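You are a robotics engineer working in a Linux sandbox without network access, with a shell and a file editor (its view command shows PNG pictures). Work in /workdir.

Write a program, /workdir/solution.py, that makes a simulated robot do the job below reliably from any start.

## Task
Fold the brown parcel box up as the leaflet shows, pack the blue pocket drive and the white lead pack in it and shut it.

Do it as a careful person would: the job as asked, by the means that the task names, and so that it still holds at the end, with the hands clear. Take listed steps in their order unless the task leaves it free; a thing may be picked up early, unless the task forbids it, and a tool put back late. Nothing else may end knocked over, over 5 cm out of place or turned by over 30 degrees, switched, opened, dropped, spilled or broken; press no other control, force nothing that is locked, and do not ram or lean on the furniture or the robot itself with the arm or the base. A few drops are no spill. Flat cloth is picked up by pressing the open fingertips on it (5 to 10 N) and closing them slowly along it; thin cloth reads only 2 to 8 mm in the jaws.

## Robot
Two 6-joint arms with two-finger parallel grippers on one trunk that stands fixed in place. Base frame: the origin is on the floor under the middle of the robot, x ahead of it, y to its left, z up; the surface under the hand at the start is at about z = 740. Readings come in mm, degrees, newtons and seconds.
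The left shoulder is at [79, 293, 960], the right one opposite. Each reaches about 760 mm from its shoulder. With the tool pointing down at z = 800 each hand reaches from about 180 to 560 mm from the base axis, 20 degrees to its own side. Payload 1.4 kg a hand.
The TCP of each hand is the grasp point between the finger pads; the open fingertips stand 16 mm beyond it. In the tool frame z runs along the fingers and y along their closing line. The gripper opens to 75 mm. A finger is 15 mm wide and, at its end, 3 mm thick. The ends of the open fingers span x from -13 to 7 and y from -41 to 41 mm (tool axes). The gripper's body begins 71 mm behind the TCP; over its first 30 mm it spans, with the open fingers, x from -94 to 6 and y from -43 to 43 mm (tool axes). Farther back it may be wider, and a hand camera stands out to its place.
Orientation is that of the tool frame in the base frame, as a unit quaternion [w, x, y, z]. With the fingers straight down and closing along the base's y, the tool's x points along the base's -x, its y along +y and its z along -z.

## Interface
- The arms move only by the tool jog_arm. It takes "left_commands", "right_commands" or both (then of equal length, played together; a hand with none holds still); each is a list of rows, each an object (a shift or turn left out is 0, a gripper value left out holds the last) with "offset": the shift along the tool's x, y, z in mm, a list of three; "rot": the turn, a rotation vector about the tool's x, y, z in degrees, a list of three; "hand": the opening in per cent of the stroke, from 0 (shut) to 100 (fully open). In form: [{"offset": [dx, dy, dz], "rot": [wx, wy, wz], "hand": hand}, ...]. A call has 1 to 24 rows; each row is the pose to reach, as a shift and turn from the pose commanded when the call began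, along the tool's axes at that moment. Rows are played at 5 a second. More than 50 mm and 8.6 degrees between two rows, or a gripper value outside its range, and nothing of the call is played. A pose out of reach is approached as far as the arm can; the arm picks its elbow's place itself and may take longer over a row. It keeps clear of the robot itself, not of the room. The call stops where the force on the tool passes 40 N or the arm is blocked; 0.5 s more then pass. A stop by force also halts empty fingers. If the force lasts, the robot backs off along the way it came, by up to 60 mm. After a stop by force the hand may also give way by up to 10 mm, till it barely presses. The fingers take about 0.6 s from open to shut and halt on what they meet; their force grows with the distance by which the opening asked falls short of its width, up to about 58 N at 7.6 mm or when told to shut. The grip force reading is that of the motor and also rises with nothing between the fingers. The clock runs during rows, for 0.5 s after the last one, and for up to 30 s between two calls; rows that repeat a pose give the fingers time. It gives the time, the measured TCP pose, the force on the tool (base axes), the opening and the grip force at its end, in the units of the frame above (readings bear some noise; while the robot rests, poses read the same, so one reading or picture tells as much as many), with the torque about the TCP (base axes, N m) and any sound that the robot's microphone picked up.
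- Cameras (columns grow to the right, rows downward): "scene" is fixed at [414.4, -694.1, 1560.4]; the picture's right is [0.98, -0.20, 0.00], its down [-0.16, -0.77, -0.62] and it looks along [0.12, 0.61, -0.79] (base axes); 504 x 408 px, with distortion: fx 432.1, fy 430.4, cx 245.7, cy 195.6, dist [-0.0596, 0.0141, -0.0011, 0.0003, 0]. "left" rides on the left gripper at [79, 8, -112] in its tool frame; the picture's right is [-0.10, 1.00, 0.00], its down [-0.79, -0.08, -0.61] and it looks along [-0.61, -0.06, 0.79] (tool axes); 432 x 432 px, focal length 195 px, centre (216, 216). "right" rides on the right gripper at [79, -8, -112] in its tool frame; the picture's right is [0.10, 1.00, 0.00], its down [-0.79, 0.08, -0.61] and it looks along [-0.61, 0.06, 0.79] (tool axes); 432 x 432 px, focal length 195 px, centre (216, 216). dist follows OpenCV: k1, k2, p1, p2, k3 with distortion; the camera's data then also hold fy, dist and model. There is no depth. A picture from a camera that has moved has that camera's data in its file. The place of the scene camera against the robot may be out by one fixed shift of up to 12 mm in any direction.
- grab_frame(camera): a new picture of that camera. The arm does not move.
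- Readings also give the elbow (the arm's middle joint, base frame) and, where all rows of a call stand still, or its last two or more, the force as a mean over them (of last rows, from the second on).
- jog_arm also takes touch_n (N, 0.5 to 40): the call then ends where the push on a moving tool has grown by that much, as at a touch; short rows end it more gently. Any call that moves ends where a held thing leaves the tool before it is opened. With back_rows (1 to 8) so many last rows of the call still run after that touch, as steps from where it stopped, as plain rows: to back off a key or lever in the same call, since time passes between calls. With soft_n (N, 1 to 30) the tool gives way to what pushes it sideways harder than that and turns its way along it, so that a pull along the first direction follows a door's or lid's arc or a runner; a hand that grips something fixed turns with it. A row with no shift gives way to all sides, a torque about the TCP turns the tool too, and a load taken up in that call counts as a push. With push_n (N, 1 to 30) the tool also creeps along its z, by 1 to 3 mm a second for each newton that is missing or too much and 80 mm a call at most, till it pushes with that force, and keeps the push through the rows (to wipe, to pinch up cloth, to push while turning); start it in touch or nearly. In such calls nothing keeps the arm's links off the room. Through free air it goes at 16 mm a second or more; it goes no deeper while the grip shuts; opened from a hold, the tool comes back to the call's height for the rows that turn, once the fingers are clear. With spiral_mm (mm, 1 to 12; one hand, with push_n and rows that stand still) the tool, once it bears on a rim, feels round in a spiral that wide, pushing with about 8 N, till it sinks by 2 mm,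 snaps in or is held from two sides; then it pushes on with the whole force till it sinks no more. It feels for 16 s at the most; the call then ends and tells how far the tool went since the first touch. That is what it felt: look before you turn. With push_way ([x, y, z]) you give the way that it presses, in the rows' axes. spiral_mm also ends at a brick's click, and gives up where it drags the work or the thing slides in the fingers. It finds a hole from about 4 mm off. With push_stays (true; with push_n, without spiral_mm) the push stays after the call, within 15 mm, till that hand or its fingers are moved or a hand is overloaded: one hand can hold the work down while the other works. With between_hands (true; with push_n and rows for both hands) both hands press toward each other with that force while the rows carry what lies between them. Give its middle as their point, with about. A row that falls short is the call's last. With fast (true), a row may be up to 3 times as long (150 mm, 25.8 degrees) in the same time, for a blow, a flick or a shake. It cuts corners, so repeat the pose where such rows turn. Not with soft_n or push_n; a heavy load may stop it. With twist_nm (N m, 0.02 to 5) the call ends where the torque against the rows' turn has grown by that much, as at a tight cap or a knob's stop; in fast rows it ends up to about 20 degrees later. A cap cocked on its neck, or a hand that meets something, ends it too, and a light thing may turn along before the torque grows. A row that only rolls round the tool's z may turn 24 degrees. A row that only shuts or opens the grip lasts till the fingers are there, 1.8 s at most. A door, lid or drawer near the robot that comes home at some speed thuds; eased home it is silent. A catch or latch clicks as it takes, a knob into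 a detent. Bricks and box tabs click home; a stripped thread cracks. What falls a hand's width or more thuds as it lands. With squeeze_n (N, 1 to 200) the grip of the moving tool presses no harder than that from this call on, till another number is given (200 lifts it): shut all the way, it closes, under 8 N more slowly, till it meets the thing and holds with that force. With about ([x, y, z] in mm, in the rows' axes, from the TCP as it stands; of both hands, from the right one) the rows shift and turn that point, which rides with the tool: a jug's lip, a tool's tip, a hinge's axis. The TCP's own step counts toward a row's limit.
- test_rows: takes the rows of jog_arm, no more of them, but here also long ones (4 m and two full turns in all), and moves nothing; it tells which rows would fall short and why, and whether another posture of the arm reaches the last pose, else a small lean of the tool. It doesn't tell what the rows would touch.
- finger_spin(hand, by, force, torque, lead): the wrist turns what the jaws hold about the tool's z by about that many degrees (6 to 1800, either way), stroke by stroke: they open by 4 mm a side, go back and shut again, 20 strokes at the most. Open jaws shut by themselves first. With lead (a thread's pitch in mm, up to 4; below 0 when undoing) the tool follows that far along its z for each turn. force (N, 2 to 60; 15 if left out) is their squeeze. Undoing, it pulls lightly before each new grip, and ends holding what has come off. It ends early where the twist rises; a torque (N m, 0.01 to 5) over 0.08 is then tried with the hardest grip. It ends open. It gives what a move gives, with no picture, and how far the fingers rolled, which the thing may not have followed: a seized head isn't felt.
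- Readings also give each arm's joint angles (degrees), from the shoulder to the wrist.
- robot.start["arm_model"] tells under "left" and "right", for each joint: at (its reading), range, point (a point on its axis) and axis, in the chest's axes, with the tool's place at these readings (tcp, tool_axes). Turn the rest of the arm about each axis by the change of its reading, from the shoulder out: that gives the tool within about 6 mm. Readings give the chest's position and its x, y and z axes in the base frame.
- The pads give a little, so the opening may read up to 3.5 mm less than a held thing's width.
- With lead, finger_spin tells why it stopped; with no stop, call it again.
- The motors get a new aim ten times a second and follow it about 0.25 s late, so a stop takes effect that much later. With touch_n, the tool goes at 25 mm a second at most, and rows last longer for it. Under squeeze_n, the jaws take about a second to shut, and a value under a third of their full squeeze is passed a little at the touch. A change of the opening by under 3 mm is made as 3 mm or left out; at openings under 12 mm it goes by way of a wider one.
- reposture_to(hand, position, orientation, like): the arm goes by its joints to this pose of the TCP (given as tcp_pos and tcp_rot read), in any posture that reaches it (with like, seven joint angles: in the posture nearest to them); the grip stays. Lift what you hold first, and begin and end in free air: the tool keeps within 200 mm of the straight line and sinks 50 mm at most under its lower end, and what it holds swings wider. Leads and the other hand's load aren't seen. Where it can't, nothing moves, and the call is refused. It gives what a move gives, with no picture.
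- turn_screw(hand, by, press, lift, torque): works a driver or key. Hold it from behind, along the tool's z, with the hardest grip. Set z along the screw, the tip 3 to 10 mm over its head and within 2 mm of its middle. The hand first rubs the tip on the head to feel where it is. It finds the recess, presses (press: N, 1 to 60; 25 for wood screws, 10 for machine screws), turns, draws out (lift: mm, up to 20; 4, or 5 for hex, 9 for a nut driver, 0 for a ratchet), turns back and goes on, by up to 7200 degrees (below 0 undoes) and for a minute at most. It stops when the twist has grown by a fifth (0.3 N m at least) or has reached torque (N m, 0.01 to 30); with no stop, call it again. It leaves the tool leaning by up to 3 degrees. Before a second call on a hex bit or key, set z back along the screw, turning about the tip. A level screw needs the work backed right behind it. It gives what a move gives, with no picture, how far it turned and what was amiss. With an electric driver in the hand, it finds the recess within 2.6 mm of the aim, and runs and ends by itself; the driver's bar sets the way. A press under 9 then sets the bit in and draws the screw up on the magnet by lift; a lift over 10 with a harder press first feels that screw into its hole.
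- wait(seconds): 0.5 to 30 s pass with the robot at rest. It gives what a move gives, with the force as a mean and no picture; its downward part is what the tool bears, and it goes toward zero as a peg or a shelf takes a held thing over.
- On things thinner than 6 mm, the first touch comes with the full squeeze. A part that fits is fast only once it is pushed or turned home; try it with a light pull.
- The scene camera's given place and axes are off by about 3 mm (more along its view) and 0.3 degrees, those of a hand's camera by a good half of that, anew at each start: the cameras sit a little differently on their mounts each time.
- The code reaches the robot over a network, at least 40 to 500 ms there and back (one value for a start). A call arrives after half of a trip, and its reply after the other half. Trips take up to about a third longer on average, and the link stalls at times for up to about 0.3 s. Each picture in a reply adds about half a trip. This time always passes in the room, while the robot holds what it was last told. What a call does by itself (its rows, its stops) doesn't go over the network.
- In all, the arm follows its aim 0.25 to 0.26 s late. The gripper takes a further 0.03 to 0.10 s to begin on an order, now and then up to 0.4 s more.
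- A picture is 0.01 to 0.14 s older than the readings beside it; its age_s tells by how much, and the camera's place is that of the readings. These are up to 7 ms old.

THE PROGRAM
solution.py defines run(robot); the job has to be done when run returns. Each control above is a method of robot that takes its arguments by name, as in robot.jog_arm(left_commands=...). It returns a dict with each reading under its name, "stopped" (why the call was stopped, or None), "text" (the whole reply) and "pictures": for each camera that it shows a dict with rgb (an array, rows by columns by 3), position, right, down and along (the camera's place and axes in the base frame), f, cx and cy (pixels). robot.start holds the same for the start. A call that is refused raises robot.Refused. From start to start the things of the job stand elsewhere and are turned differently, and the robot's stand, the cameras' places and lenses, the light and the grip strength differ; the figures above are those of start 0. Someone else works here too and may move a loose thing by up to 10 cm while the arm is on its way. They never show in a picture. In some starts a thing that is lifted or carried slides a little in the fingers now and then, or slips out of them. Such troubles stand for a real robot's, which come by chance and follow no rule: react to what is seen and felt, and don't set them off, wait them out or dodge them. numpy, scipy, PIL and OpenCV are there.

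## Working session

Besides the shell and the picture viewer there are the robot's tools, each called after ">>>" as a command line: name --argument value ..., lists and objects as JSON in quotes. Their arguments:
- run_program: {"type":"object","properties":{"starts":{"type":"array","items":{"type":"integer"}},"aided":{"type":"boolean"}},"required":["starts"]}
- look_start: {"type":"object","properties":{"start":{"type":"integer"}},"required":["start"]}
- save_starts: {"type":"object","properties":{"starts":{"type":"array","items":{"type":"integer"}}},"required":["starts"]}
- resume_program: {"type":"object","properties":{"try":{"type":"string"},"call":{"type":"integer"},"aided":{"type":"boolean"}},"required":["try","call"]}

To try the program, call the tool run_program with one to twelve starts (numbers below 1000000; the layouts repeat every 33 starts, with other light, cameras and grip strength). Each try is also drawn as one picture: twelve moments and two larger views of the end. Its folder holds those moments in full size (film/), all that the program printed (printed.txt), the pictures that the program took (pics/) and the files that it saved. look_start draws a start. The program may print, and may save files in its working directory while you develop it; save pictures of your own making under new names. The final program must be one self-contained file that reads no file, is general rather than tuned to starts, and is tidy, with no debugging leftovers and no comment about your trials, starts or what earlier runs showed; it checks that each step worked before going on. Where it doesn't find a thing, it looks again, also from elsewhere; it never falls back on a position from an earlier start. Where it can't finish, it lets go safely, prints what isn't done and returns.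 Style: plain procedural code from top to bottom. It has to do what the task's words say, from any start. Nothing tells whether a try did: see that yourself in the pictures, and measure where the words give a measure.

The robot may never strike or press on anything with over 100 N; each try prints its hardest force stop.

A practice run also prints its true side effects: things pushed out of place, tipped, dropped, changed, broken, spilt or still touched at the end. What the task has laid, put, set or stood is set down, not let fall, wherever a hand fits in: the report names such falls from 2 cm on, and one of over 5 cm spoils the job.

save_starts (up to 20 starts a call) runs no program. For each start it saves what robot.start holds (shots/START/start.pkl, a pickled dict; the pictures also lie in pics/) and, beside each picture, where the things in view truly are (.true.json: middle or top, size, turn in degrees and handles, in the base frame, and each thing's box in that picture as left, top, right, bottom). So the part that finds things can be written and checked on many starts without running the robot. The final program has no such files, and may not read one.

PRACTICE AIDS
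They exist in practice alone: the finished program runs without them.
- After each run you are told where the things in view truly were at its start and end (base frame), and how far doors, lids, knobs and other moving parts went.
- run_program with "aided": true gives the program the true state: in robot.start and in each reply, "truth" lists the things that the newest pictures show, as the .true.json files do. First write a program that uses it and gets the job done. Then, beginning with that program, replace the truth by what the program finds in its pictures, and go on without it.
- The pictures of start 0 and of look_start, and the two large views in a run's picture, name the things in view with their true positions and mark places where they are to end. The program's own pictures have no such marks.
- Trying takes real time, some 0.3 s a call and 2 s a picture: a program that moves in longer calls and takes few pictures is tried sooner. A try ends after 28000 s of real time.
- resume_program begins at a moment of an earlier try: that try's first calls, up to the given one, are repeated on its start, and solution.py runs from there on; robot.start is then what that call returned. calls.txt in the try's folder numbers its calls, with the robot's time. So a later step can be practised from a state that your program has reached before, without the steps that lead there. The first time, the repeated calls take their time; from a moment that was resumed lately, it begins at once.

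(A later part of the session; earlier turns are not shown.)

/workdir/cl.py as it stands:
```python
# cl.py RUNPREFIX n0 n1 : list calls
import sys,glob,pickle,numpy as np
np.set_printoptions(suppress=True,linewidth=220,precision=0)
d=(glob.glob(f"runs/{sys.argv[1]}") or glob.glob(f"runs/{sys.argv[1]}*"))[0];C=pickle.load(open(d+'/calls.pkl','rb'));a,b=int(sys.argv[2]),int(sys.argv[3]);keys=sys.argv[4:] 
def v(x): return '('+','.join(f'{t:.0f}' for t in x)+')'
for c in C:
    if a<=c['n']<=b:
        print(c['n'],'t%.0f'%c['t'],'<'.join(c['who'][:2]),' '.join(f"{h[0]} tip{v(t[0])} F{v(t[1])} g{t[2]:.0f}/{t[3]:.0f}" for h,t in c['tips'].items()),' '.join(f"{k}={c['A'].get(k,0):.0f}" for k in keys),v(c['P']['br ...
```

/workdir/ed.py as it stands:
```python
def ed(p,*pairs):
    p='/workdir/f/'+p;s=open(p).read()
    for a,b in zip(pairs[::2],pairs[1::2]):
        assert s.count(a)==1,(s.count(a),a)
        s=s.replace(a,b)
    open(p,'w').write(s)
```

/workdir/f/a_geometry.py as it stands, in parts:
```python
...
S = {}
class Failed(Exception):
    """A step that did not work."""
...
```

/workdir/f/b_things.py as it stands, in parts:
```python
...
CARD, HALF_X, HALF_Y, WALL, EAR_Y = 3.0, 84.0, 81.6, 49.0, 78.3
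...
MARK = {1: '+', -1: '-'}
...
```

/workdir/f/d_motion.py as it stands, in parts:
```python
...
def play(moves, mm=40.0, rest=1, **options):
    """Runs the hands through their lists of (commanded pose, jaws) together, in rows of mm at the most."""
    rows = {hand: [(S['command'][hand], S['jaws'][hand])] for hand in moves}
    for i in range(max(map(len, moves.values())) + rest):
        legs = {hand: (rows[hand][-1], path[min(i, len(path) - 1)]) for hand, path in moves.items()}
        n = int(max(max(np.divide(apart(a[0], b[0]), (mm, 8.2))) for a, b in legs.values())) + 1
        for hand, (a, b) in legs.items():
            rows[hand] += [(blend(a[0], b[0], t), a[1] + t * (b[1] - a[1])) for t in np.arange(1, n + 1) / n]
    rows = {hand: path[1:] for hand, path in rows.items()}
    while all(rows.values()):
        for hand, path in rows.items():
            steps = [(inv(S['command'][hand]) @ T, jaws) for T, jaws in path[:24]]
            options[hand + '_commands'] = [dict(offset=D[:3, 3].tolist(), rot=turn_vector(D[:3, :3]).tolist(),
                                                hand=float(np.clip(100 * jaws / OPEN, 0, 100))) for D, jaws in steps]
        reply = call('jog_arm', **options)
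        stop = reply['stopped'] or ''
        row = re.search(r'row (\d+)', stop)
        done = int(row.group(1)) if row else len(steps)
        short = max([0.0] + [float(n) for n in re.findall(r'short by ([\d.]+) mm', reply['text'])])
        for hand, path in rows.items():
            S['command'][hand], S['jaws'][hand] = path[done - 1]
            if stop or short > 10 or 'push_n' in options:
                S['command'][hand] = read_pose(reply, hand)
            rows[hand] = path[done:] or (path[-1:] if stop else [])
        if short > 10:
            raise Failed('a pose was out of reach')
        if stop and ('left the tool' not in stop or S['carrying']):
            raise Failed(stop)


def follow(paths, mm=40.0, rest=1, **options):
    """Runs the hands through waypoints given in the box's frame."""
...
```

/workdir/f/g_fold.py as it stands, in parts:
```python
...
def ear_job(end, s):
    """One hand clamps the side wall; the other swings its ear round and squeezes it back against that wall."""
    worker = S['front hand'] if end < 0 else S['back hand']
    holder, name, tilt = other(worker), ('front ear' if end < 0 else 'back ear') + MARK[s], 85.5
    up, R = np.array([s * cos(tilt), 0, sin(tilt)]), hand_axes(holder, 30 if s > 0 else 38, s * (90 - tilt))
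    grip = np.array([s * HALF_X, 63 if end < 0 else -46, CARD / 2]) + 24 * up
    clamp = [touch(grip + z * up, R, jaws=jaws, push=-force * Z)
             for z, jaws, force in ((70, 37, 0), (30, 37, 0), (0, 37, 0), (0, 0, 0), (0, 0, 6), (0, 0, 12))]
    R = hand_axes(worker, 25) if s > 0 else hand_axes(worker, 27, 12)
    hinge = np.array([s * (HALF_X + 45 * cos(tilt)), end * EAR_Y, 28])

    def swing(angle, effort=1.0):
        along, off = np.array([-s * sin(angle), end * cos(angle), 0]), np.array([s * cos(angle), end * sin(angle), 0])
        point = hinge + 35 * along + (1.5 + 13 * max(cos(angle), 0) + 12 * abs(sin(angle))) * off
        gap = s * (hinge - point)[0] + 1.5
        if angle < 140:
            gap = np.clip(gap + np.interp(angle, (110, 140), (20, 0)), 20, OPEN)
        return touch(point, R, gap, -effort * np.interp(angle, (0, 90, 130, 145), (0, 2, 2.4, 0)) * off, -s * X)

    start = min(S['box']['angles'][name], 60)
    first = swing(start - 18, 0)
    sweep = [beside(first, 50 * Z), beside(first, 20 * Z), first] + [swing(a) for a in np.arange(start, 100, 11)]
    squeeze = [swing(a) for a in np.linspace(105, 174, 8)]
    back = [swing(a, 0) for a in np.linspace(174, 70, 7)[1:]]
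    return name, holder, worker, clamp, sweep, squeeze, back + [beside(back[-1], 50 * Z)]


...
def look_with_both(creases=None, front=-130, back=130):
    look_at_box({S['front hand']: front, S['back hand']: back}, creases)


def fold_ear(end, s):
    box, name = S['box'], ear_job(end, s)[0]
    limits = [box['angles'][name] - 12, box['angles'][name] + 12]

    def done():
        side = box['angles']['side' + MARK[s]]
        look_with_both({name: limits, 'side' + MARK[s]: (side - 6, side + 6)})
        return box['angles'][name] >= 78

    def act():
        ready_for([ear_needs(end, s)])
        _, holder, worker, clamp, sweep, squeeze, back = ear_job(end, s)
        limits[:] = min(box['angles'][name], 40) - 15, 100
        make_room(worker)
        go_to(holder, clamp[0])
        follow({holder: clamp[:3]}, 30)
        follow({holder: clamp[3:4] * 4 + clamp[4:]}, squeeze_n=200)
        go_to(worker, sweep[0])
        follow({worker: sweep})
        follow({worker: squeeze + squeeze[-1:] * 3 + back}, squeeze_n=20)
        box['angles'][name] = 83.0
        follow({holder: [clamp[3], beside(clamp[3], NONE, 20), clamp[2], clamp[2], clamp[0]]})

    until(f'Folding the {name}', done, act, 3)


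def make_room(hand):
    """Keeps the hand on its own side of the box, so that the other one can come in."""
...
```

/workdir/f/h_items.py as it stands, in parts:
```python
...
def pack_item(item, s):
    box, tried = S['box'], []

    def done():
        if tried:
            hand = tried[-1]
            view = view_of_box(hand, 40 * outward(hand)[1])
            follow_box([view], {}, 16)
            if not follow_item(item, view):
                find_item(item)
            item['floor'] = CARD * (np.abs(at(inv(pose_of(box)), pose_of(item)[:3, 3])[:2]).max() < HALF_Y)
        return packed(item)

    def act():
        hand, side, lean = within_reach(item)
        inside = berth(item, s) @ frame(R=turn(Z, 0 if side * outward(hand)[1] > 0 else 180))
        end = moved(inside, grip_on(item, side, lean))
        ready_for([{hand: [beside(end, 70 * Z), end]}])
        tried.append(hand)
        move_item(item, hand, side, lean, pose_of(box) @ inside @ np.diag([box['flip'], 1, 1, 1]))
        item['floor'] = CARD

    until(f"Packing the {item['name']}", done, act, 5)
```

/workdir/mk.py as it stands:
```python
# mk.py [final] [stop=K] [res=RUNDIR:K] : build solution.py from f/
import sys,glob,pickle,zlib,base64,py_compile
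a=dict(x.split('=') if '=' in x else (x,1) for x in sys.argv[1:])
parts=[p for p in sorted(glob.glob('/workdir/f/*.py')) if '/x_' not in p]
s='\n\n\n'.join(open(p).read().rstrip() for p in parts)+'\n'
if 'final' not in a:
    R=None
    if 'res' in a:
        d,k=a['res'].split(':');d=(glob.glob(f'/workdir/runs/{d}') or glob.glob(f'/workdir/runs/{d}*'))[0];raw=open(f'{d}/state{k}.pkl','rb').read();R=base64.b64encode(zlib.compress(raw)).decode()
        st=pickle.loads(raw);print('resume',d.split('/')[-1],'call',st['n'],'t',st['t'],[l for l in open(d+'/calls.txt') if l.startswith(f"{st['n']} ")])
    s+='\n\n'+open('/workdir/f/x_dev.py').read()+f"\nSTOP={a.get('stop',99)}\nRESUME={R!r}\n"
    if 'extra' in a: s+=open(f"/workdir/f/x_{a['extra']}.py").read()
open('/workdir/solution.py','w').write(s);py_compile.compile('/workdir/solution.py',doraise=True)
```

```bash
cd /workdir; python3 cl.py 057_start26 210 284 "front ear-" "back ear-" side- | grep -v view_from | cut -c1-150; python3 cl.py 057_start26 284 315 "front" top inner | grep -v view_from | cut -c1-150
```

```text
215 t479 travel:606<go_to:610 l tip(92,-47,93) F(3,-2,1) g48/0 front ear-=79 back ear-=-1 side-=83 (377,-88,180,1,0)
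216 t482 act:1198<fold_ear:1206 l tip(85,-46,26) F(1,-1,1) g37/0 front ear-=79 back ear-=-1 side-=83 (377,-88,180,1,0)
217 t484 act:1199<fold_ear:1206 l tip(86,-49,24) F(-0,3,15) g2/60 front ear-=79 back ear-=-1 side-=83 (379,-88,180,2,1)
218 t486 travel:606<go_to:610 r tip(124,109,77) F(-4,1,-1) g20/0 front ear-=79 back ear-=-1 side-=83 (379,-88,180,2,0)
219 t491 act:1201<fold_ear:1206 r tip(81,82,29) F(2,1,2) g59/0 front ear-=79 back ear-=-1 side-=83 (380,-87,-180,2,0)
220 t496 act:1202<fold_ear:1206 r tip(84,106,78) F(-0,0,-2) g50/0 front ear-=79 back ear-=-1 side-=83 (378,-88,179,2,0)
221 t498 act:1204<fold_ear:1206 l tip(91,-47,94) F(-0,-1,-2) g37/0 front ear-=79 back ear-=-1 side-=83 (378,-88,179,2,0)
228 t508 travel:606<go_to:610 l tip(91,-47,95) F(-3,3,-0) g37/0 front ear-=79 back ear-=-1 side-=83 (378,-88,179,2,0)
229 t510 act:1198<fold_ear:1206 l tip(86,-47,27) F(0,-1,2) g37/0 front ear-=79 back ear-=-1 side-=83 (378,-88,179,2,0)
230 t512 act:1199<fold_ear:1206 l tip(86,-50,24) F(0,1,16) g2/60 front ear-=78 back ear-=-1 side-=83 (379,-89,179,2,0)
231 t515 travel:606<go_to:610 r tip(94,118,76) F(1,1,-0) g48/0 front ear-=78 back ear-=-1 side-=83 (379,-89,179,2,0)
232 t517 act:1201<fold_ear:1206 r tip(79,85,30) F(1,2,1) g57/0 front ear-=78 back ear-=-1 side-=83 (379,-89,179,2,0)
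233 t522 act:1202<fold_ear:1206 r tip(85,107,77) F(-0,-0,-2) g49/0 front ear-=78 back ear-=-1 side-=83 (379,-89,179,2,0)
234 t525 act:1204<fold_ear:1206 l tip(92,-46,95) F(-0,-0,-2) g37/0 front ear-=78 back ear-=-1 side-=83 (379,-89,179,2,0)
244 t538 travel:606<go_to:610 l tip(-91,-46,96) F(9,-4,-1) g37/0 front ear-=78 back ear-=-1 side-=83 (379,-89,179,2,0)
245 t540 act:1198<fold_ear:1206 l tip(-87,-47,28) F(0,0,1) g37/0 front ear-=78 back ear-=-1 side-=83 (379,-89,179,2,0)
246 t543 act:1199<fold_ear:1206 l tip(-85,-49,24) F(1,-1,15) g2/60 front ear-=75 back ear-=-1 side-=85 (380,-89,179,2,0)
247 t544 travel:606<go_to:610 r tip(-123,106,81) F(5,1,1) g54/0 front ear-=75 back ear-=-1 side-=85 (380,-89,179,2,0)
248 t549 act:1201<fold_ear:1206 r tip(-82,81,35) F(2,1,0) g59/0 front ear-=75 back ear-=94 side-=85 (380,-89,179,2,0)
249 t554 act:1202<fold_ear:1206 r tip(-85,108,81) F(0,-0,-2) g49/0 front ear-=75 back ear-=77 side-=85 (380,-89,179,2,0)
250 t556 act:1204<fold_ear:1206 l tip(-91,-45,95) F(-8,4,-1) g37/0 front ear-=75 back ear-=77 side-=83 (380,-89,179,1,0)
257 t567 travel:606<go_to:610 l tip(-92,-47,96) F(4,-2,0) g37/0 front ear-=75 back ear-=77 side-=83 (380,-89,179,1,0)
258 t569 act:1198<fold_ear:1206 l tip(-86,-47,27) F(-0,-1,2) g37/0 front ear-=75 back ear-=77 side-=83 (380,-89,179,1,0)
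259 t571 act:1199<fold_ear:1206 l tip(-85,-49,22) F(-3,-1,14) g2/61 front ear-=47 back ear-=77 side-=85 (379,-89,179,2,0)
260 t573 travel:606<go_to:610 r tip(-94,119,80) F(6,0,1) g57/0 front ear-=47 back ear-=77 side-=85 (379,-89,179,2,0)
261 t575 act:1201<fold_ear:1206 r tip(-79,85,35) F(-1,0,-2) g57/0 front ear-=47 back ear-=88 side-=85 (379,-89,179,2,0)
262 t580 act:1202<fold_ear:1206 r tip(-84,108,82) F(1,0,-1) g50/0 front ear-=47 back ear-=81 side-=85 (380,-89,179,2,0)
263 t583 act:1204<fold_ear:1206 l tip(-90,-46,95) F(-4,3,-2) g37/0 front ear-=61 back ear-=81 side-=83 (380,-89,179,2,0)
270 t593 travel:606<go_to:610 l tip(-92,-46,95) F(-8,3,1) g37/0 front ear-=61 back ear-=81 side-=83 (380,-89,179,2,0)
271 t596 act:1198<fold_ear:1206 l tip(-87,-47,27) F(0,-0,2) g37/0 front ear-=61 back ear-=81 side-=83 (380,-89,179,2,0)
272 t598 act:1199<fold_ear:1206 l tip(-85,-49,23) F(3,-3,14) g2/60 front ear-=61 back ear-=81 side-=85 (380,-89,179,1,0)
273 t600 travel:606<go_to:610 r tip(-95,118,80) F(6,-0,1) g56/0 front ear-=61 back ear-=81 side-=85 (380,-89,179,2,0)
274 t602 act:1201<fold_ear:1206 r tip(-80,83,34) F(-2,0,-1) g57/0 front ear-=61 back ear-=90 side-=85 (380,-89,179,2,0)
275 t607 act:1202<fold_ear:1206 r tip(-84,109,82) F(-1,-0,-3) g48/0 front ear-=61 back ear-=83 side-=85 (380,-89,178,2,0)
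276 t610 act:1204<fold_ear:1206 l tip(-90,-47,93) F(0,1,-1) g37/0 front ear-=61 back ear-=83 side-=83 (380,-89,178,2,0)
286 t622 travel:606<go_to:610 r tip(-0,42,95) F(5,1,1) g56/0 front=1 top=0 inner=0 (380,-89,178,2,0)
287 t625 hold:1140<lift:1310 r tip(3,44,4) F(0,2,23) g22/7 front=1 top=0 inner=0 (380,-90,178,1,0)
288 t629 travel:606<go_to:610 l tip(7,-155,69) F(-1,0,2) g75/0 front=1 top=0 inner=0 (380,-90,178,1,0)
289 t634 lift:1312<fold_front:1339 l tip(7,-169,59) F(-3,1,1) g75/0 front=6 top=-1 inner=-0 (380,-90,178,1,0)
290 t636 lift:1312<fold_front:1339 l tip(7,-170,101) F(0,0,-2) g75/0 front=6 top=-1 inner=-0 (380,-90,178,1,0)
291 t638 let_go:1144<lift:1314 r tip(-1,41,95) F(-0,-0,-2) g0/7 front=6 top=-1 inner=-0 (380,-89,178,1,0)
298 t650 travel:606<go_to:610 r tip(0,39,98) F(-6,-1,-1) g57/0 front=6 top=-1 inner=-0 (380,-89,178,1,0)
299 t652 hold:1140<roll:1326 r tip(2,42,4) F(2,1,24) g24/8 front=7 top=-1 inner=-0 (380,-90,178,1,0)
300 t656 travel:606<go_to:610 l tip(7,-201,68) F(-1,0,2) g0/46 front=7 top=-1 inner=-0 (380,-90,178,1,0)
301 t661 roll:1330<fold_front:1340 l tip(6,-93,71) F(3,-2,1) g60/0 front=10 top=1 inner=1 (380,-90,178,1,0)
302 t665 roll:1330<fold_front:1340 l tip(7,-83,25) F(3,-1,0) g54/0 front=10 top=1 inner=1 (380,-90,178,1,0)
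303 t670 roll:1331<fold_front:1340 l tip(7,-70,8) F(1,-1,-1) g27/0 front=8 top=1 inner=1 (380,-90,178,1,0)
304 t675 roll:1332<fold_front:1340 l tip(5,-91,2) F(-4,5,7) g0/45 front=2 top=1 inner=1 (380,-89,178,1,0)
305 t678 roll:1332<fold_front:1340 l tip(7,-63,76) F(5,-4,-2) g45/0 front=6 top=1 inner=1 (380,-89,178,1,0)
306 t680 travel:606<go_to:610 l tip(9,-77,70) F(6,-6,-1) g0/46 front=6 top=1 inner=1 (380,-89,178,1,0)
307 t684 roll:1334<fold_front:1340 l tip(6,-75,89) F(7,-7,-0) g0/46 front=6 top=1 inner=1 (380,-89,178,1,0)
308 t686 let_go:1144<roll:1337 r tip(1,39,95) F(1,0,-2) g0/0 front=6 top=1 inner=1 (380,-89,178,1,0)
315 t698 travel:606<go_to:610 r tip(-1,41,96) F(4,1,-0) g54/0 front=6 top=1 inner=1 (380,-89,178,1,0)
```

```bash
cd /workdir; python3 cl.py 057_start14 312 366 "front" top inner "front ear-" "front ear+" side+ side- | grep -v view_from | cut -c1-190; cat p/x_front.py
```

```text
313 t682 travel:606<go_to:610 r tip(1,41,97) F(5,0,-1) g48/0 front=0 top=-0 inner=0 front ear-=79 front ear+=80 side+=83 side-=83 (417,-92,-173,2,0)
314 t685 hold:1140<lift:1310 r tip(2,46,4) F(-2,-0,16) g13/5 front=0 top=-0 inner=0 front ear-=79 front ear+=80 side+=83 side-=83 (416,-92,-173,1,0)
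315 t689 travel:606<go_to:610 l tip(7,-158,70) F(-4,2,-0) g75/0 front=0 top=-0 inner=0 front ear-=79 front ear+=80 side+=83 side-=83 (417,-92,-173,1,0)
316 t695 lift:1312<fold_front:1339 l tip(7,-170,83) F(-1,0,-2) g75/0 front=0 top=0 inner=0 front ear-=79 front ear+=80 side+=83 side-=83 (417,-92,-173,1,0)
317 t696 lift:1312<fold_front:1339 l tip(8,-171,104) F(-0,-0,-0) g75/0 front=0 top=0 inner=0 front ear-=79 front ear+=80 side+=83 side-=83 (417,-92,-173,1,0)
318 t698 let_go:1144<lift:1314 r tip(1,40,98) F(-0,1,-2) g0/19 front=0 top=0 inner=0 front ear-=79 front ear+=80 side+=83 side-=83 (417,-92,-173,1,0)
325 t709 travel:606<go_to:610 r tip(-1,41,99) F(-2,0,-0) g55/0 front=0 top=0 inner=0 front ear-=79 front ear+=80 side+=83 side-=83 (417,-92,-173,1,0)
326 t712 hold:1140<lift:1310 r tip(3,46,4) F(1,-1,19) g19/5 front=0 top=0 inner=0 front ear-=79 front ear+=80 side+=83 side-=83 (417,-92,-173,1,0)
327 t716 travel:606<go_to:610 l tip(6,-157,70) F(3,0,1) g75/0 front=0 top=0 inner=0 front ear-=79 front ear+=80 side+=83 side-=83 (417,-93,-173,1,0)
328 t722 lift:1312<fold_front:1339 l tip(6,-170,83) F(-3,3,-2) g75/0 front=0 top=0 inner=0 front ear-=79 front ear+=80 side+=83 side-=83 (417,-93,-173,1,0)
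329 t723 lift:1312<fold_front:1339 l tip(7,-171,103) F(-1,-0,-2) g75/0 front=0 top=0 inner=0 front ear-=79 front ear+=80 side+=83 side-=83 (417,-93,-173,1,0)
330 t725 let_go:1144<lift:1314 r tip(1,40,97) F(0,1,-2) g0/0 front=0 top=0 inner=0 front ear-=79 front ear+=80 side+=83 side-=83 (418,-92,-173,1,0)
337 t736 travel:606<go_to:610 r tip(1,40,97) F(-2,-1,1) g57/0 front=0 top=0 inner=0 front ear-=79 front ear+=80 side+=83 side-=83 (418,-92,-173,1,0)
338 t738 hold:1140<lift:1310 r tip(2,44,4) F(1,-0,17) g19/5 front=0 top=0 inner=0 front ear-=79 front ear+=80 side+=83 side-=83 (417,-93,-173,1,0)
339 t742 travel:606<go_to:610 l tip(7,-157,70) F(3,-3,0) g75/0 front=1 top=0 inner=0 front ear-=78 front ear+=80 side+=83 side-=83 (417,-93,-173,1,0)
340 t748 lift:1312<fold_front:1339 l tip(6,-170,82) F(1,-0,-2) g75/0 front=8 top=-0 inner=0 front ear-=78 front ear+=80 side+=83 side-=83 (417,-93,-173,1,0)
341 t749 lift:1312<fold_front:1339 l tip(8,-171,103) F(-1,1,-1) g75/0 front=8 top=-0 inner=0 front ear-=78 front ear+=80 side+=83 side-=83 (417,-93,-173,1,0)
342 t751 let_go:1144<lift:1314 r tip(-1,40,96) F(0,0,-2) g0/4 front=8 top=-0 inner=0 front ear-=78 front ear+=80 side+=83 side-=83 (417,-93,-173,1,0)
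349 t762 travel:606<go_to:610 r tip(-1,43,98) F(3,0,-0) g54/0 front=8 top=-0 inner=0 front ear-=78 front ear+=80 side+=83 side-=83 (417,-93,-173,1,0)
350 t765 hold:1140<roll:1326 r tip(2,45,4) F(2,2,18) g19/6 front=9 top=-0 inner=0 front ear-=78 front ear+=80 side+=83 side-=83 (417,-93,-173,1,0)
351 t769 travel:606<go_to:610 l tip(7,-201,69) F(0,1,0) g0/41 front=9 top=-0 inner=0 front ear-=78 front ear+=80 side+=83 side-=83 (417,-93,-173,1,0)
352 t774 roll:1330<fold_front:1340 l tip(6,-95,74) F(4,-4,2) g60/0 front=84 top=24 inner=12 front ear-=88 front ear+=88 side+=80 side-=79 (417,-94,-173,1,0)
353 t778 roll:1330<fold_front:1340 l tip(5,-70,36) F(2,-1,5) g55/1 front=91 top=29 inner=73 front ear-=94 front ear+=94 side+=81 side-=81 (417,-94,-173,1,0)
354 t783 roll:1331<fold_front:1340 l tip(6,-70,14) F(5,-9,4) g22/20 front=90 top=40 inner=119 front ear-=90 front ear+=90 side+=86 side-=86 (417,-94,-173,1,0)
355 t788 roll:1332<fold_front:1340 l tip(4,-83,1) F(-2,7,4) g8/53 front=90 top=59 inner=121 front ear-=90 front ear+=90 side+=88 side-=88 (417,-93,-173,1,0)
356 t792 roll:1332<fold_front:1340 l tip(3,-58,70) F(-5,6,-9) g46/7 front=66 top=22 inner=92 front ear-=86 front ear+=86 side+=86 side-=86 (418,-94,-173,28,19)
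357 t793 travel:606<go_to:610 l tip(4,-63,72) F(-4,10,-10) g43/52 front=64 top=-1 inner=115 front ear-=86 front ear+=86 side+=86 side-=86 (416,-93,-172,28,19)
358 t794 travel:606<go_to:610 l tip(4,-66,71) F(0,5,-11) g43/52 front=64 top=-1 inner=115 front ear-=86 front ear+=86 side+=86 side-=86 (417,-91,-172,28,19)
359 t798 roll:1334<fold_front:1340 l tip(2,-67,86) F(-4,6,-11) g43/51 front=55 top=2 inner=116 front ear-=86 front ear+=86 side+=88 side-=88 (417,-90,-173,35,25)
360 t800 let_go:1144<roll:1337 r tip(1,40,97) F(-0,-0,-2) g0/2 front=60 top=2 inner=116 front ear-=94 front ear+=94 side+=89 side-=89 (403,-70,-174,46,23)
def ydir(t): return np.array([0,-np.cos(np.radians(t)),np.sin(np.radians(t))])
def chainpt(a1,a2,s):
    t=a1+2*a2;h1=np.array([0,-81.6,1.5]);h2=h1+49*ydir(a1);h3=h2+6.7*ydir(a1+a2)
    return h1,(h2+h3)/2,h3+s*ydir(t)+1.5*ydir(t-90),t
def moment(a): return .0068*min(a,9+.44*(a-9))
def statics(p,h1,h2,m1,m2):
    A=np.array([[(p-h)[2],-(p-h)[1]] for h in (h1,h2)])/1000
    w=.004;f=np.linalg.solve(A.T@A+w*w*np.eye(2),A.T@[m1,m2]);return np.array([0,*f])
def faxes(lean): return turn(X,lean)@tool_axes(-Z,X)
def front_lift(h,x=8):
    B=box_true();R=faxes(12);e=np.array([x,-184,0.]);P=lambda p:fpose(B,p,R,75,-Y,-2);off=(-2,np.sign(R[:,1]@-Y)*37.5,TIP)
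    tgo(h,P(e-Y*9+Z*60),100)
    path(h,B,[(P(e-Y*9+Z*z),75,-Z*f) for z,f in ((20,0),(5,0),(0,3))]);rep('down',h,B,off)
    path(h,B,[(P(e),75,-Z*3+Y*f) for f in (0,3,6)],hold=2);rep('edge',h,B,off)
    pts=[]
    for a in (0,1,2,4,7,10,14,18,22,26,30):
        p=chainpt(a,a/3,46.7)[2];pts.append((P(p+X*x),75,Y*(5 if a<12 else 4)+Z*min(a/4,1.5)))
    path(h,B,pts);rep('lifted',h,B,off)
    path(h,B,[(P(p+X*x-Y*d+Z*z),75,O) for d,z in ((5,-5),(25,-12),(45,-12))]);rep('free',h,B,off)
def front_roll(h,x=8):
    B=box_true();a0=angles_true()['front'];pts=[]
    def pt(a1,a2,lean,s=32,gap=None,k=1):
        h1,h2,p,t=chainpt(a1,a2,s);c=p
        if t<90: c=chainpt(a1,a2,46.7)[2];p=c-Z*14
        f=statics(c,h1,h2,moment(a1)*min(1,(a1-a0)/20),moment(a2))*k
        f=f+unit(h1-c)*np.interp(t,[60,110],[4,0])*k
        p=p+X*x-Y*(np.interp(t,[90,120],[2,0]));p[2]=max(p[2],7)
        if gap is None: gap=0
        elif gap=='wall':
            gap=(p[1]+83.1)/np.cos(np.radians(lean));f=Z*moment(a2)/s*1000*np.cos(np.radians(t))
        return fpose(B,p,faxes(lean),gap,Y,-2),gap,f
    def rp(tag):
        off=(-2,np.sign(faxes(0)[:,1]@Y)*S['grip'][h]*.375,TIP);rep(tag,h,B,off);print('    want',at(inv(B)@pts[-1][0],off).round(1),round(pts[-1][1],1),pts[-1][2].round(1))
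    T=pt(a0,1,25)[0];sh=lambda v:frame(B[:3,:3]@v)
    tgo(h,sh(-Y*15+Z*30)@T,0);path(h,B,[(sh(-Y*12)@T,0,O)],mm=8)
    pts=[pt(a0,0,25)]*2+[pt(a,max(0,a-a0)/2.4,25,gap=np.interp(a,[30,54],[0,60])) for a in np.linspace(a0,54,11)];path(h,B,pts);rp('t90')
    pts=[pt(a,b,25,gap=60) for a,b in zip(np.linspace(60,82,7),np.linspace(20,32,7))];path(h,B,pts);rp('t150')
    pts=[pt(83,b,25,gap=60) for b in np.linspace(35,50,6)];path(h,B,pts);rp('t183')
    pts=[pt(85,b,l,gap=55) for b,l in zip(np.linspace(52,60,4),np.linspace(24,20,4))];path(h,B,pts);rp('t205')
    pts=[pt(88,b,l,gap='wall') for b,l in zip(np.linspace(62,70,4),np.linspace(19,15,4))];path(h,B,pts,squeeze_n=30);rp('t228')
    pts=[pt(90,b,l,s,gap='wall') for b,l,s in zip(np.linspace(72,84,6),np.linspace(13,0,6),np.linspace(33,38,6))];path(h,B,pts,hold=3);rp('t258')
    def low(gap,z,lean=0,f=0): return fpose(B,(x,-83.1+gap,z),faxes(lean),gap,Y,-2),gap,-Z*f
    pts=[low(g,z,0,f) for g,z,f in ((22,12,2),(27,9,4),(28,6,6),(28,4,8),(28,4,2))];path(h,B,pts,hold=2);rp('low')
    pts=[low(g,4.5) for g in np.linspace(25,9.7,4)];pts[-1]=(pts[-1][0],0,O);path(h,B,pts,hold=5,squeeze_n=200);rp('squeeze');print(S['last']['left_grasp_force'])
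    pts=[low(g,5) for g in (20,30,45,60)];path(h,B,pts,hold=2);rp('open')
    path(h,B,[(sh(Z*70)@pts[-1][0],60,O)]);rp('up')
```

```bash
cd /workdir; for r in 030 031 032 033 034; do d=$(ls -d runs/$r*|head -1); echo "## $d"; ls $d | tr '\n' ' '; echo; cat $d/out.txt 2>/dev/null | grep -v want | cut -c1-200 | tail -16; done
```

```text
## runs/030_start14
calls.pkl calls.txt film film.png log.pkl out.txt printed.txt solution.py 
  File "solution.py", line 571, in run
    try: _run(robot)
         ~~~~^^^^^^^
  File "solution.py", line 566, in run
    front_roll(L);snap('scene');snap('left');snap('right')
    ~~~~~~~~~~^^^
  File "solution.py", line 560, in front_roll
    path(h,B,[(sh(Z*70)@pts[-1][0],30,O)]);rp('up')
    ~~~~^^^^^^^^^^^^^^^^^^^^^^^^^^^^^^^^^^
  File "solution.py", line 460, in path
    return play({h:P+[P[-1]]*hold},{h:G+[G[-1]]*hold},**kw)
  File "solution.py", line 307, in play
    if not S.get('lenient'): raise Failed('short')
                             ^^^^^^^^^^^^^^^^^^^^^
<run_path>.Failed: short

## runs/031_start14
calls.pkl calls.txt film film.png log.pkl out.txt pics printed.txt solution.py 
158 t90 l tip [   8.1 -112.9   79.9] cmd [   6.9 -107.8   82.4] F [-3.6 -0.9  0.3] gap 60.3 (409.0, -83.0, 741.0, 176.0, 0) {'inner': 10.0, 'top': 17.5, 'bear+': 84.3, 'bear-': 83.8, 'front': 59.3, 'f
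159 t150 l tip [  8.6 -58.8  76.9] cmd [  6.7 -53.5  77. ] F [ 1.6 -4.5  3.1] gap 60.3 (409.0, -83.0, 741.0, 176.0, 0) {'top': 28.2, 'inner': 14.6, 'front': 91.1, 'bear+': 84.3, 'bear-': 83.8, 'fear+'
160 t183 l tip [  8.4 -48.   57. ] cmd [  7.2 -50.8  49.8] F [ 2.7 -3.   6.3] gap 60.5 (409.0, -83.0, 741.0, 176.0, 0) {'top': 60.3, 'inner': 19.8, 'front': 91.2, 'fear+': 98.7, 'bear+': 84.3, 'bear-'
161 t205 l tip [  8.3 -48.8  43.1] cmd [  7.2 -53.6  33.8] F [ 2.8 -3.5  8.9] gap 54.5 (409.0, -83.0, 741.0, 176.0, 0) {'top': 61.2, 'front': 90.8, 'inner': 48.2, 'fear+': 96.2, 'bear+': 84.3, 'bear-'
162 t228 l tip [  8.1 -55.5  28.2] cmd [  7.9 -60.   23.5] F [ 2.5 -1.9  6. ] gap 29.5 (409.0, -83.0, 741.0, 176.0, 0) {'top': 89.2, 'inner': 50.2, 'front': 87.7, 'fear+': 89.4, 'bear+': 84.3, 'fear-'
163 t258 l tip [  8.  -63.8  18.4] cmd [  7.7 -65.6  12.8] F [ 2.1 -4.7  9.2] gap 19.4 (409.0, -83.0, 741.0, 176.0, 0) {'inner': 69.3, 'front': 88.8, 'top': 91.8, 'fear+': 89.7, 'bear+': 84.3, 'fear-'
164 low l tip [  7.8 -55.1   2.2] cmd [  7.6 -55.3   2. ] F [ 3.5 -4.8  1.1] gap 26.8 (409.0, -83.0, 741.0, 176.0, 0) {'inner': 63.5, 'front': 88.7, 'top': 95.3, 'fear+': 89.5, 'bear+': 84.3, 'fear-':
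165 squeeze l tip [  7.2 -78.3   3.1] cmd [  8.2 -77.9   4.6] F [-4.5  2.7  0. ] gap 8.8 (409.0, -83.0, 741.0, 176.0, 0) {'front': 90.0, 'inner': 110.5, 'top': 69.6, 'fear+': 89.6, 'bear+': 84.3, 'fea
20.7
166 open l tip [  8.1 -28.    4.8] cmd [  8.2 -22.7   5.1] F [-0.9 -1.5  1.4] gap 60.5 (409.0, -83.0, 741.0, 176.0, 0) {'front': 80.2, 'inner': 58.7, 'top': 52.3, 'fear+': 88.2, 'bear+': 84.3, 'bear-'
167 up l tip [  9.5 -26.   71.9] cmd [  8.2 -22.7  75.1] F [-5.7  3.4 -1.2] gap 60.3 (409.0, -84.0, 741.0, 176.0, 0) {'inner': 57.1, 'bear-': 83.8, 'bear+': 84.3, 'top': 50.6, 'front': 51.2, 'fear+': 
## runs/032_start14
calls.pkl calls.txt film film.png log.pkl out.txt pics printed.txt solution.py 
170 sq14 l tip [  7.4 -73.9   3.2] cmd [  8.2 -73.6   4.6] F [-3.6  3.1 -0.5] gap 8.5 (409.0, -83.0, 741.0, 176.0, 0) {'front': 90.0, 'inner': 110.6, 'top': 69.5, 'fear+': 89.6, 'bear+': 84.3, 'fear-'
   grip 36.5
171 sq10 l tip [  7.4 -73.9   3.2] cmd [  8.2 -73.6   4.6] F [-2.8  2.3 -0.7] gap 8.5 (409.0, -83.0, 741.0, 176.0, 0) {'front': 90.0, 'inner': 110.6, 'top': 69.5, 'fear+': 89.6, 'bear+': 84.3, 'fear-'
   grip 36.4
172 sq7 l tip [  7.5 -73.9   3.2] cmd [  8.2 -73.6   4.6] F [-2.8  0.5 -0.3] gap 8.5 (409.0, -83.0, 741.0, 176.0, 0) {'front': 90.0, 'inner': 110.6, 'top': 69.5, 'fear+': 89.6, 'bear+': 84.3, 'fear-':
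   grip 36.1
173 down l tip [  7.4 -74.8   0.3] cmd [  3.8 -77.9 -10.7] F [ 2.3 -1.7 15.5] gap 8.5 (409.0, -83.0, 741.0, 176.0, 0) {'front': 90.0, 'inner': 110.3, 'top': 69.9, 'fear+': 89.6, 'bear+': 84.3, 'fear-'
   grip 36.9
174 down-y l tip [  6.1 -78.    0.2] cmd [  3.8 -97.  -10.1] F [ 4.9  6.4 13.5] gap 9.7 (409.0, -83.0, 741.0, 176.0, 0) {'front': 89.9, 'inner': 109.3, 'top': 70.8, 'fear+': 89.6, 'bear+': 84.3, 'fear
   grip 16.5
175 lean-8 l tip [  8.4 -71.6   0.2] cmd [  0.6 -68.5 -11.9] F [-0.5 -6.4 15.4] gap 12.2 (409.0, -83.0, 741.0, 176.0, 0) {'front': 90.6, 'inner': 106.4, 'top': 72.9, 'fear+': 90.4, 'fear-': 90.6, 'bea
   grip 15.1
176 lean-8 hard l tip [  8.2 -72.3   0.3] cmd [  0.7 -69.2 -11.8] F [  3.  -10.8  13.9] gap 10.8 (410.0, -83.0, 741.0, 176.0, 0) {'front': 90.6, 'inner': 106.8, 'top': 73.5, 'fear+': 90.0, 'fear-': 90
   grip 51.9
177 lean+8 hard l tip [  6.1 -76.2   0.1] cmd [  6.2 -83.9 -11.5] F [-4.3  9.8 18.7] gap 11.0 (411.0, -82.0, 742.0, 177.0, 0) {'front': 89.6, 'inner': 105.4, 'top': 73.5, 'fear+': 89.6, 'bear+': 84.3,
   grip 48.7
## runs/033_start14
calls.pkl calls.txt film film.png log.pkl out.txt printed.txt solution.py 
165 raise l tip [  8.3 -55.1   4.9] cmd [  9.2 -54.3  11.3] F [-4.7  1.7 -5.8] gap 27.2 (409.0, -83.0, 741.0, 176.0, 0) {'inner': 63.5, 'front': 88.7, 'top': 94.8, 'fear+': 89.5, 'bear+': 84.3, 'fear-
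   grip 2.6 [-56.6    4.33]
166 squeeze l tip [  7.  -74.3   5.8] cmd [  8.2 -73.6   9.1] F [ 4.1 -3.6 -4.2] gap 8.5 (409.0, -83.0, 741.0, 176.0, 0) {'front': 90.0, 'inner': 110.1, 'top': 70.1, 'fear+': 89.6, 'bear+': 84.3, 'fea
   grip 52.8 [-75.47   3.08]
167 down l tip [  6.7 -76.    1.4] cmd [  1.1 -80.6 -15.4] F [-1.   0.5 21.5] gap 8.5 (410.0, -83.0, 741.0, 176.0, 0) {'front': 90.0, 'inner': 109.7, 'top': 70.5, 'fear+': 89.6, 'bear+': 84.3, 'fear-'
   grip 52.9 [-75.46   3.04]
168 down-y l tip [  8.5 -80.2   0. ] cmd [   7.1 -106.6  -15.5] F [-0.1  7.  21.3] gap 8.5 (410.0, -83.0, 741.0, 176.0, 0) {'front': 90.0, 'inner': 109.3, 'top': 70.9, 'fear+': 89.6, 'bear+': 84.3, 'f
   grip 52.1 [-75.44   2.99]
169 12.5 l tip [  6.7 -77.9   0.4] cmd [   9.3 -102.    -7.9] F [ 1.6  2.4 11.4] gap 12.8 (410.0, -83.0, 741.0, 176.0, 0) {'front': 89.8, 'inner': 106.2, 'top': 73.4, 'fear+': 89.6, 'bear+': 84.3, 'fe
   grip 2.8 [-74.84   2.74]
170 again l tip [  6.7 -78.6   1.4] cmd [  11.1 -102.4   -3.7] F [-0.6  3.6  7. ] gap 8.5 (410.0, -83.0, 741.0, 176.0, 0) {'front': 89.9, 'inner': 105.9, 'top': 74.5, 'fear+': 89.6, 'bear+': 84.3, 'fe
   grip 52.9 [-75.49   2.6 ]
171 open l tip [  8.4 -37.6   6.2] cmd [  8.2 -37.6   6.1] F [ 2.8 -2.2  0.2] gap 45.2 (410.0, -83.0, 741.0, 176.0, 0) {'inner': 103.8, 'front': 89.6, 'top': 75.1, 'fear+': 89.6, 'bear+': 84.3, 'bear-
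   grip 0.0 [-74.18   2.58]
## runs/034_start14
calls.pkl calls.txt film film.png log.pkl out.txt pics printed.txt solution.py 
172 up l tip [  9.2 -60.   73.7] cmd [  9.5 -59.8  76.1] F [-6.8  5.4 -0.7] gap 45.2 (410.0, -83.0, 741.0, 176.0, 0) {'top': 75.2, 'inner': 103.7, 'bear+': 84.3, 'bear-': 83.8, 'front': 89.6, 'fear+':
   grip 0.1 [-74.18   2.57]
  !! 668.9 ['heard: click, click']
174 5 l tip [  7.8 -75.7  51.6] cmd [  6.3 -76.8  47.8] F [-3.8  3.3  8.2] gap 0.0 (410.0, -83.0, 741.0, 176.0, 0) {'top': 80.9, 'inner': 98.1, 'front': 89.5, 'fear+': 89.6, 'bear+': 84.3, 'bear-': 83
   grip 33.5 [-74.12   1.93]
175 10 l tip [  7.8 -76.1  50.5] cmd [  4.5 -77.9  41.7] F [ 1.7 -0.9 13.5] gap 0.0 (410.0, -83.0, 741.0, 176.0, 0) {'top': 80.9, 'inner': 98.1, 'front': 89.5, 'fear+': 89.6, 'bear+': 84.3, 'bear-': 8
   grip 33.7 [-74.12   1.93]
176 15 l tip [  8.4 -75.5  48.9] cmd [  2.6 -79.2  36.5] F [-2.9  2.7 17.5] gap 0.0 (410.0, -83.0, 741.0, 176.0, 0) {'top': 87.4, 'inner': 91.7, 'front': 89.6, 'fear+': 89.6, 'bear+': 84.3, 'bear-': 8
   grip 33.6 [-74.12   1.16]
177 20 l tip [  8.4 -75.8  47.3] cmd [  0.8 -80.4  31.3] F [ 1.5 -2.1 21.9] gap 0.0 (410.0, -83.0, 741.0, 176.0, 0) {'top': 91.5, 'inner': 87.7, 'front': 89.7, 'fear+': 89.6, 'bear+': 84.3, 'bear-': 8
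   grip 33.2 [-74.2    0.67]
178 28 l tip [ 10.  -77.6  44.3] cmd [ -2.  -82.5  23.1] F [-1.5  1.  29.4] gap 0.0 (410.0, -83.0, 741.0, 176.0, 0) {'top': 94.7, 'inner': 85.6, 'front': 89.8, 'fear+': 89.6, 'bear+': 84.3, 'bear-': 8
   grip 33.1 [-75.18   0.27]
179 up l tip [ 11.6 -73.9  86.2] cmd [  8.2 -75.6  90.1] F [-2.8  0.9 -1.6] gap 0.0 (410.0, -83.0, 741.0, 176.0, 0) {'top': 93.5, 'bear+': 84.3, 'bear-': 83.8, 'inner': 85.7, 'front': 89.4, 'fear+': 8
   grip 33.1 [-74.21   0.47]
```

```bash
cd /workdir; python3 - <<'E'
from ed import ed
ed('d_motion.py',"""        if stop and ('left the tool' not in stop or S['carrying']):
            raise Failed(stop)
""","""        if stop and ('left the tool' not in stop or S['carrying']):
            raise Failed(stop)
        if stop:
            return play(rows, mm, 0, **options)
""")
ed('g_fold.py',"63 if end < 0 else -46, CARD / 2]) + 24 * up","63 if end < 0 else -38, CARD / 2]) + 26 * up",
"""    limits = [box['angles'][name] - 12, box['angles'][name] + 12]

    def done():
        side = box['angles']['side' + MARK[s]]
        look_with_both({name: limits, 'side' + MARK[s]: (side - 6, side + 6)})
        return box['angles'][name] >= 78
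""","""    limits, strokes = [box['angles'][name] - 12, box['angles'][name] + 12], []

    def done():
        side = box['angles']['side' + MARK[s]]
        look_with_both({name: limits, 'side' + MARK[s]: (side - 6, side + 6)})
        return box['angles'][name] >= (80 if len(strokes) < 2 else 70)
""","""        box['angles'][name] = 83.0
""","""        box['angles'][name] = 80.0
        strokes.append(name)
""","done, act, 3)\n\n\ndef make_room","done, act, 5)\n\n\ndef make_room")
E
python3 mk.py stop=4
```

```text
(no output)
```

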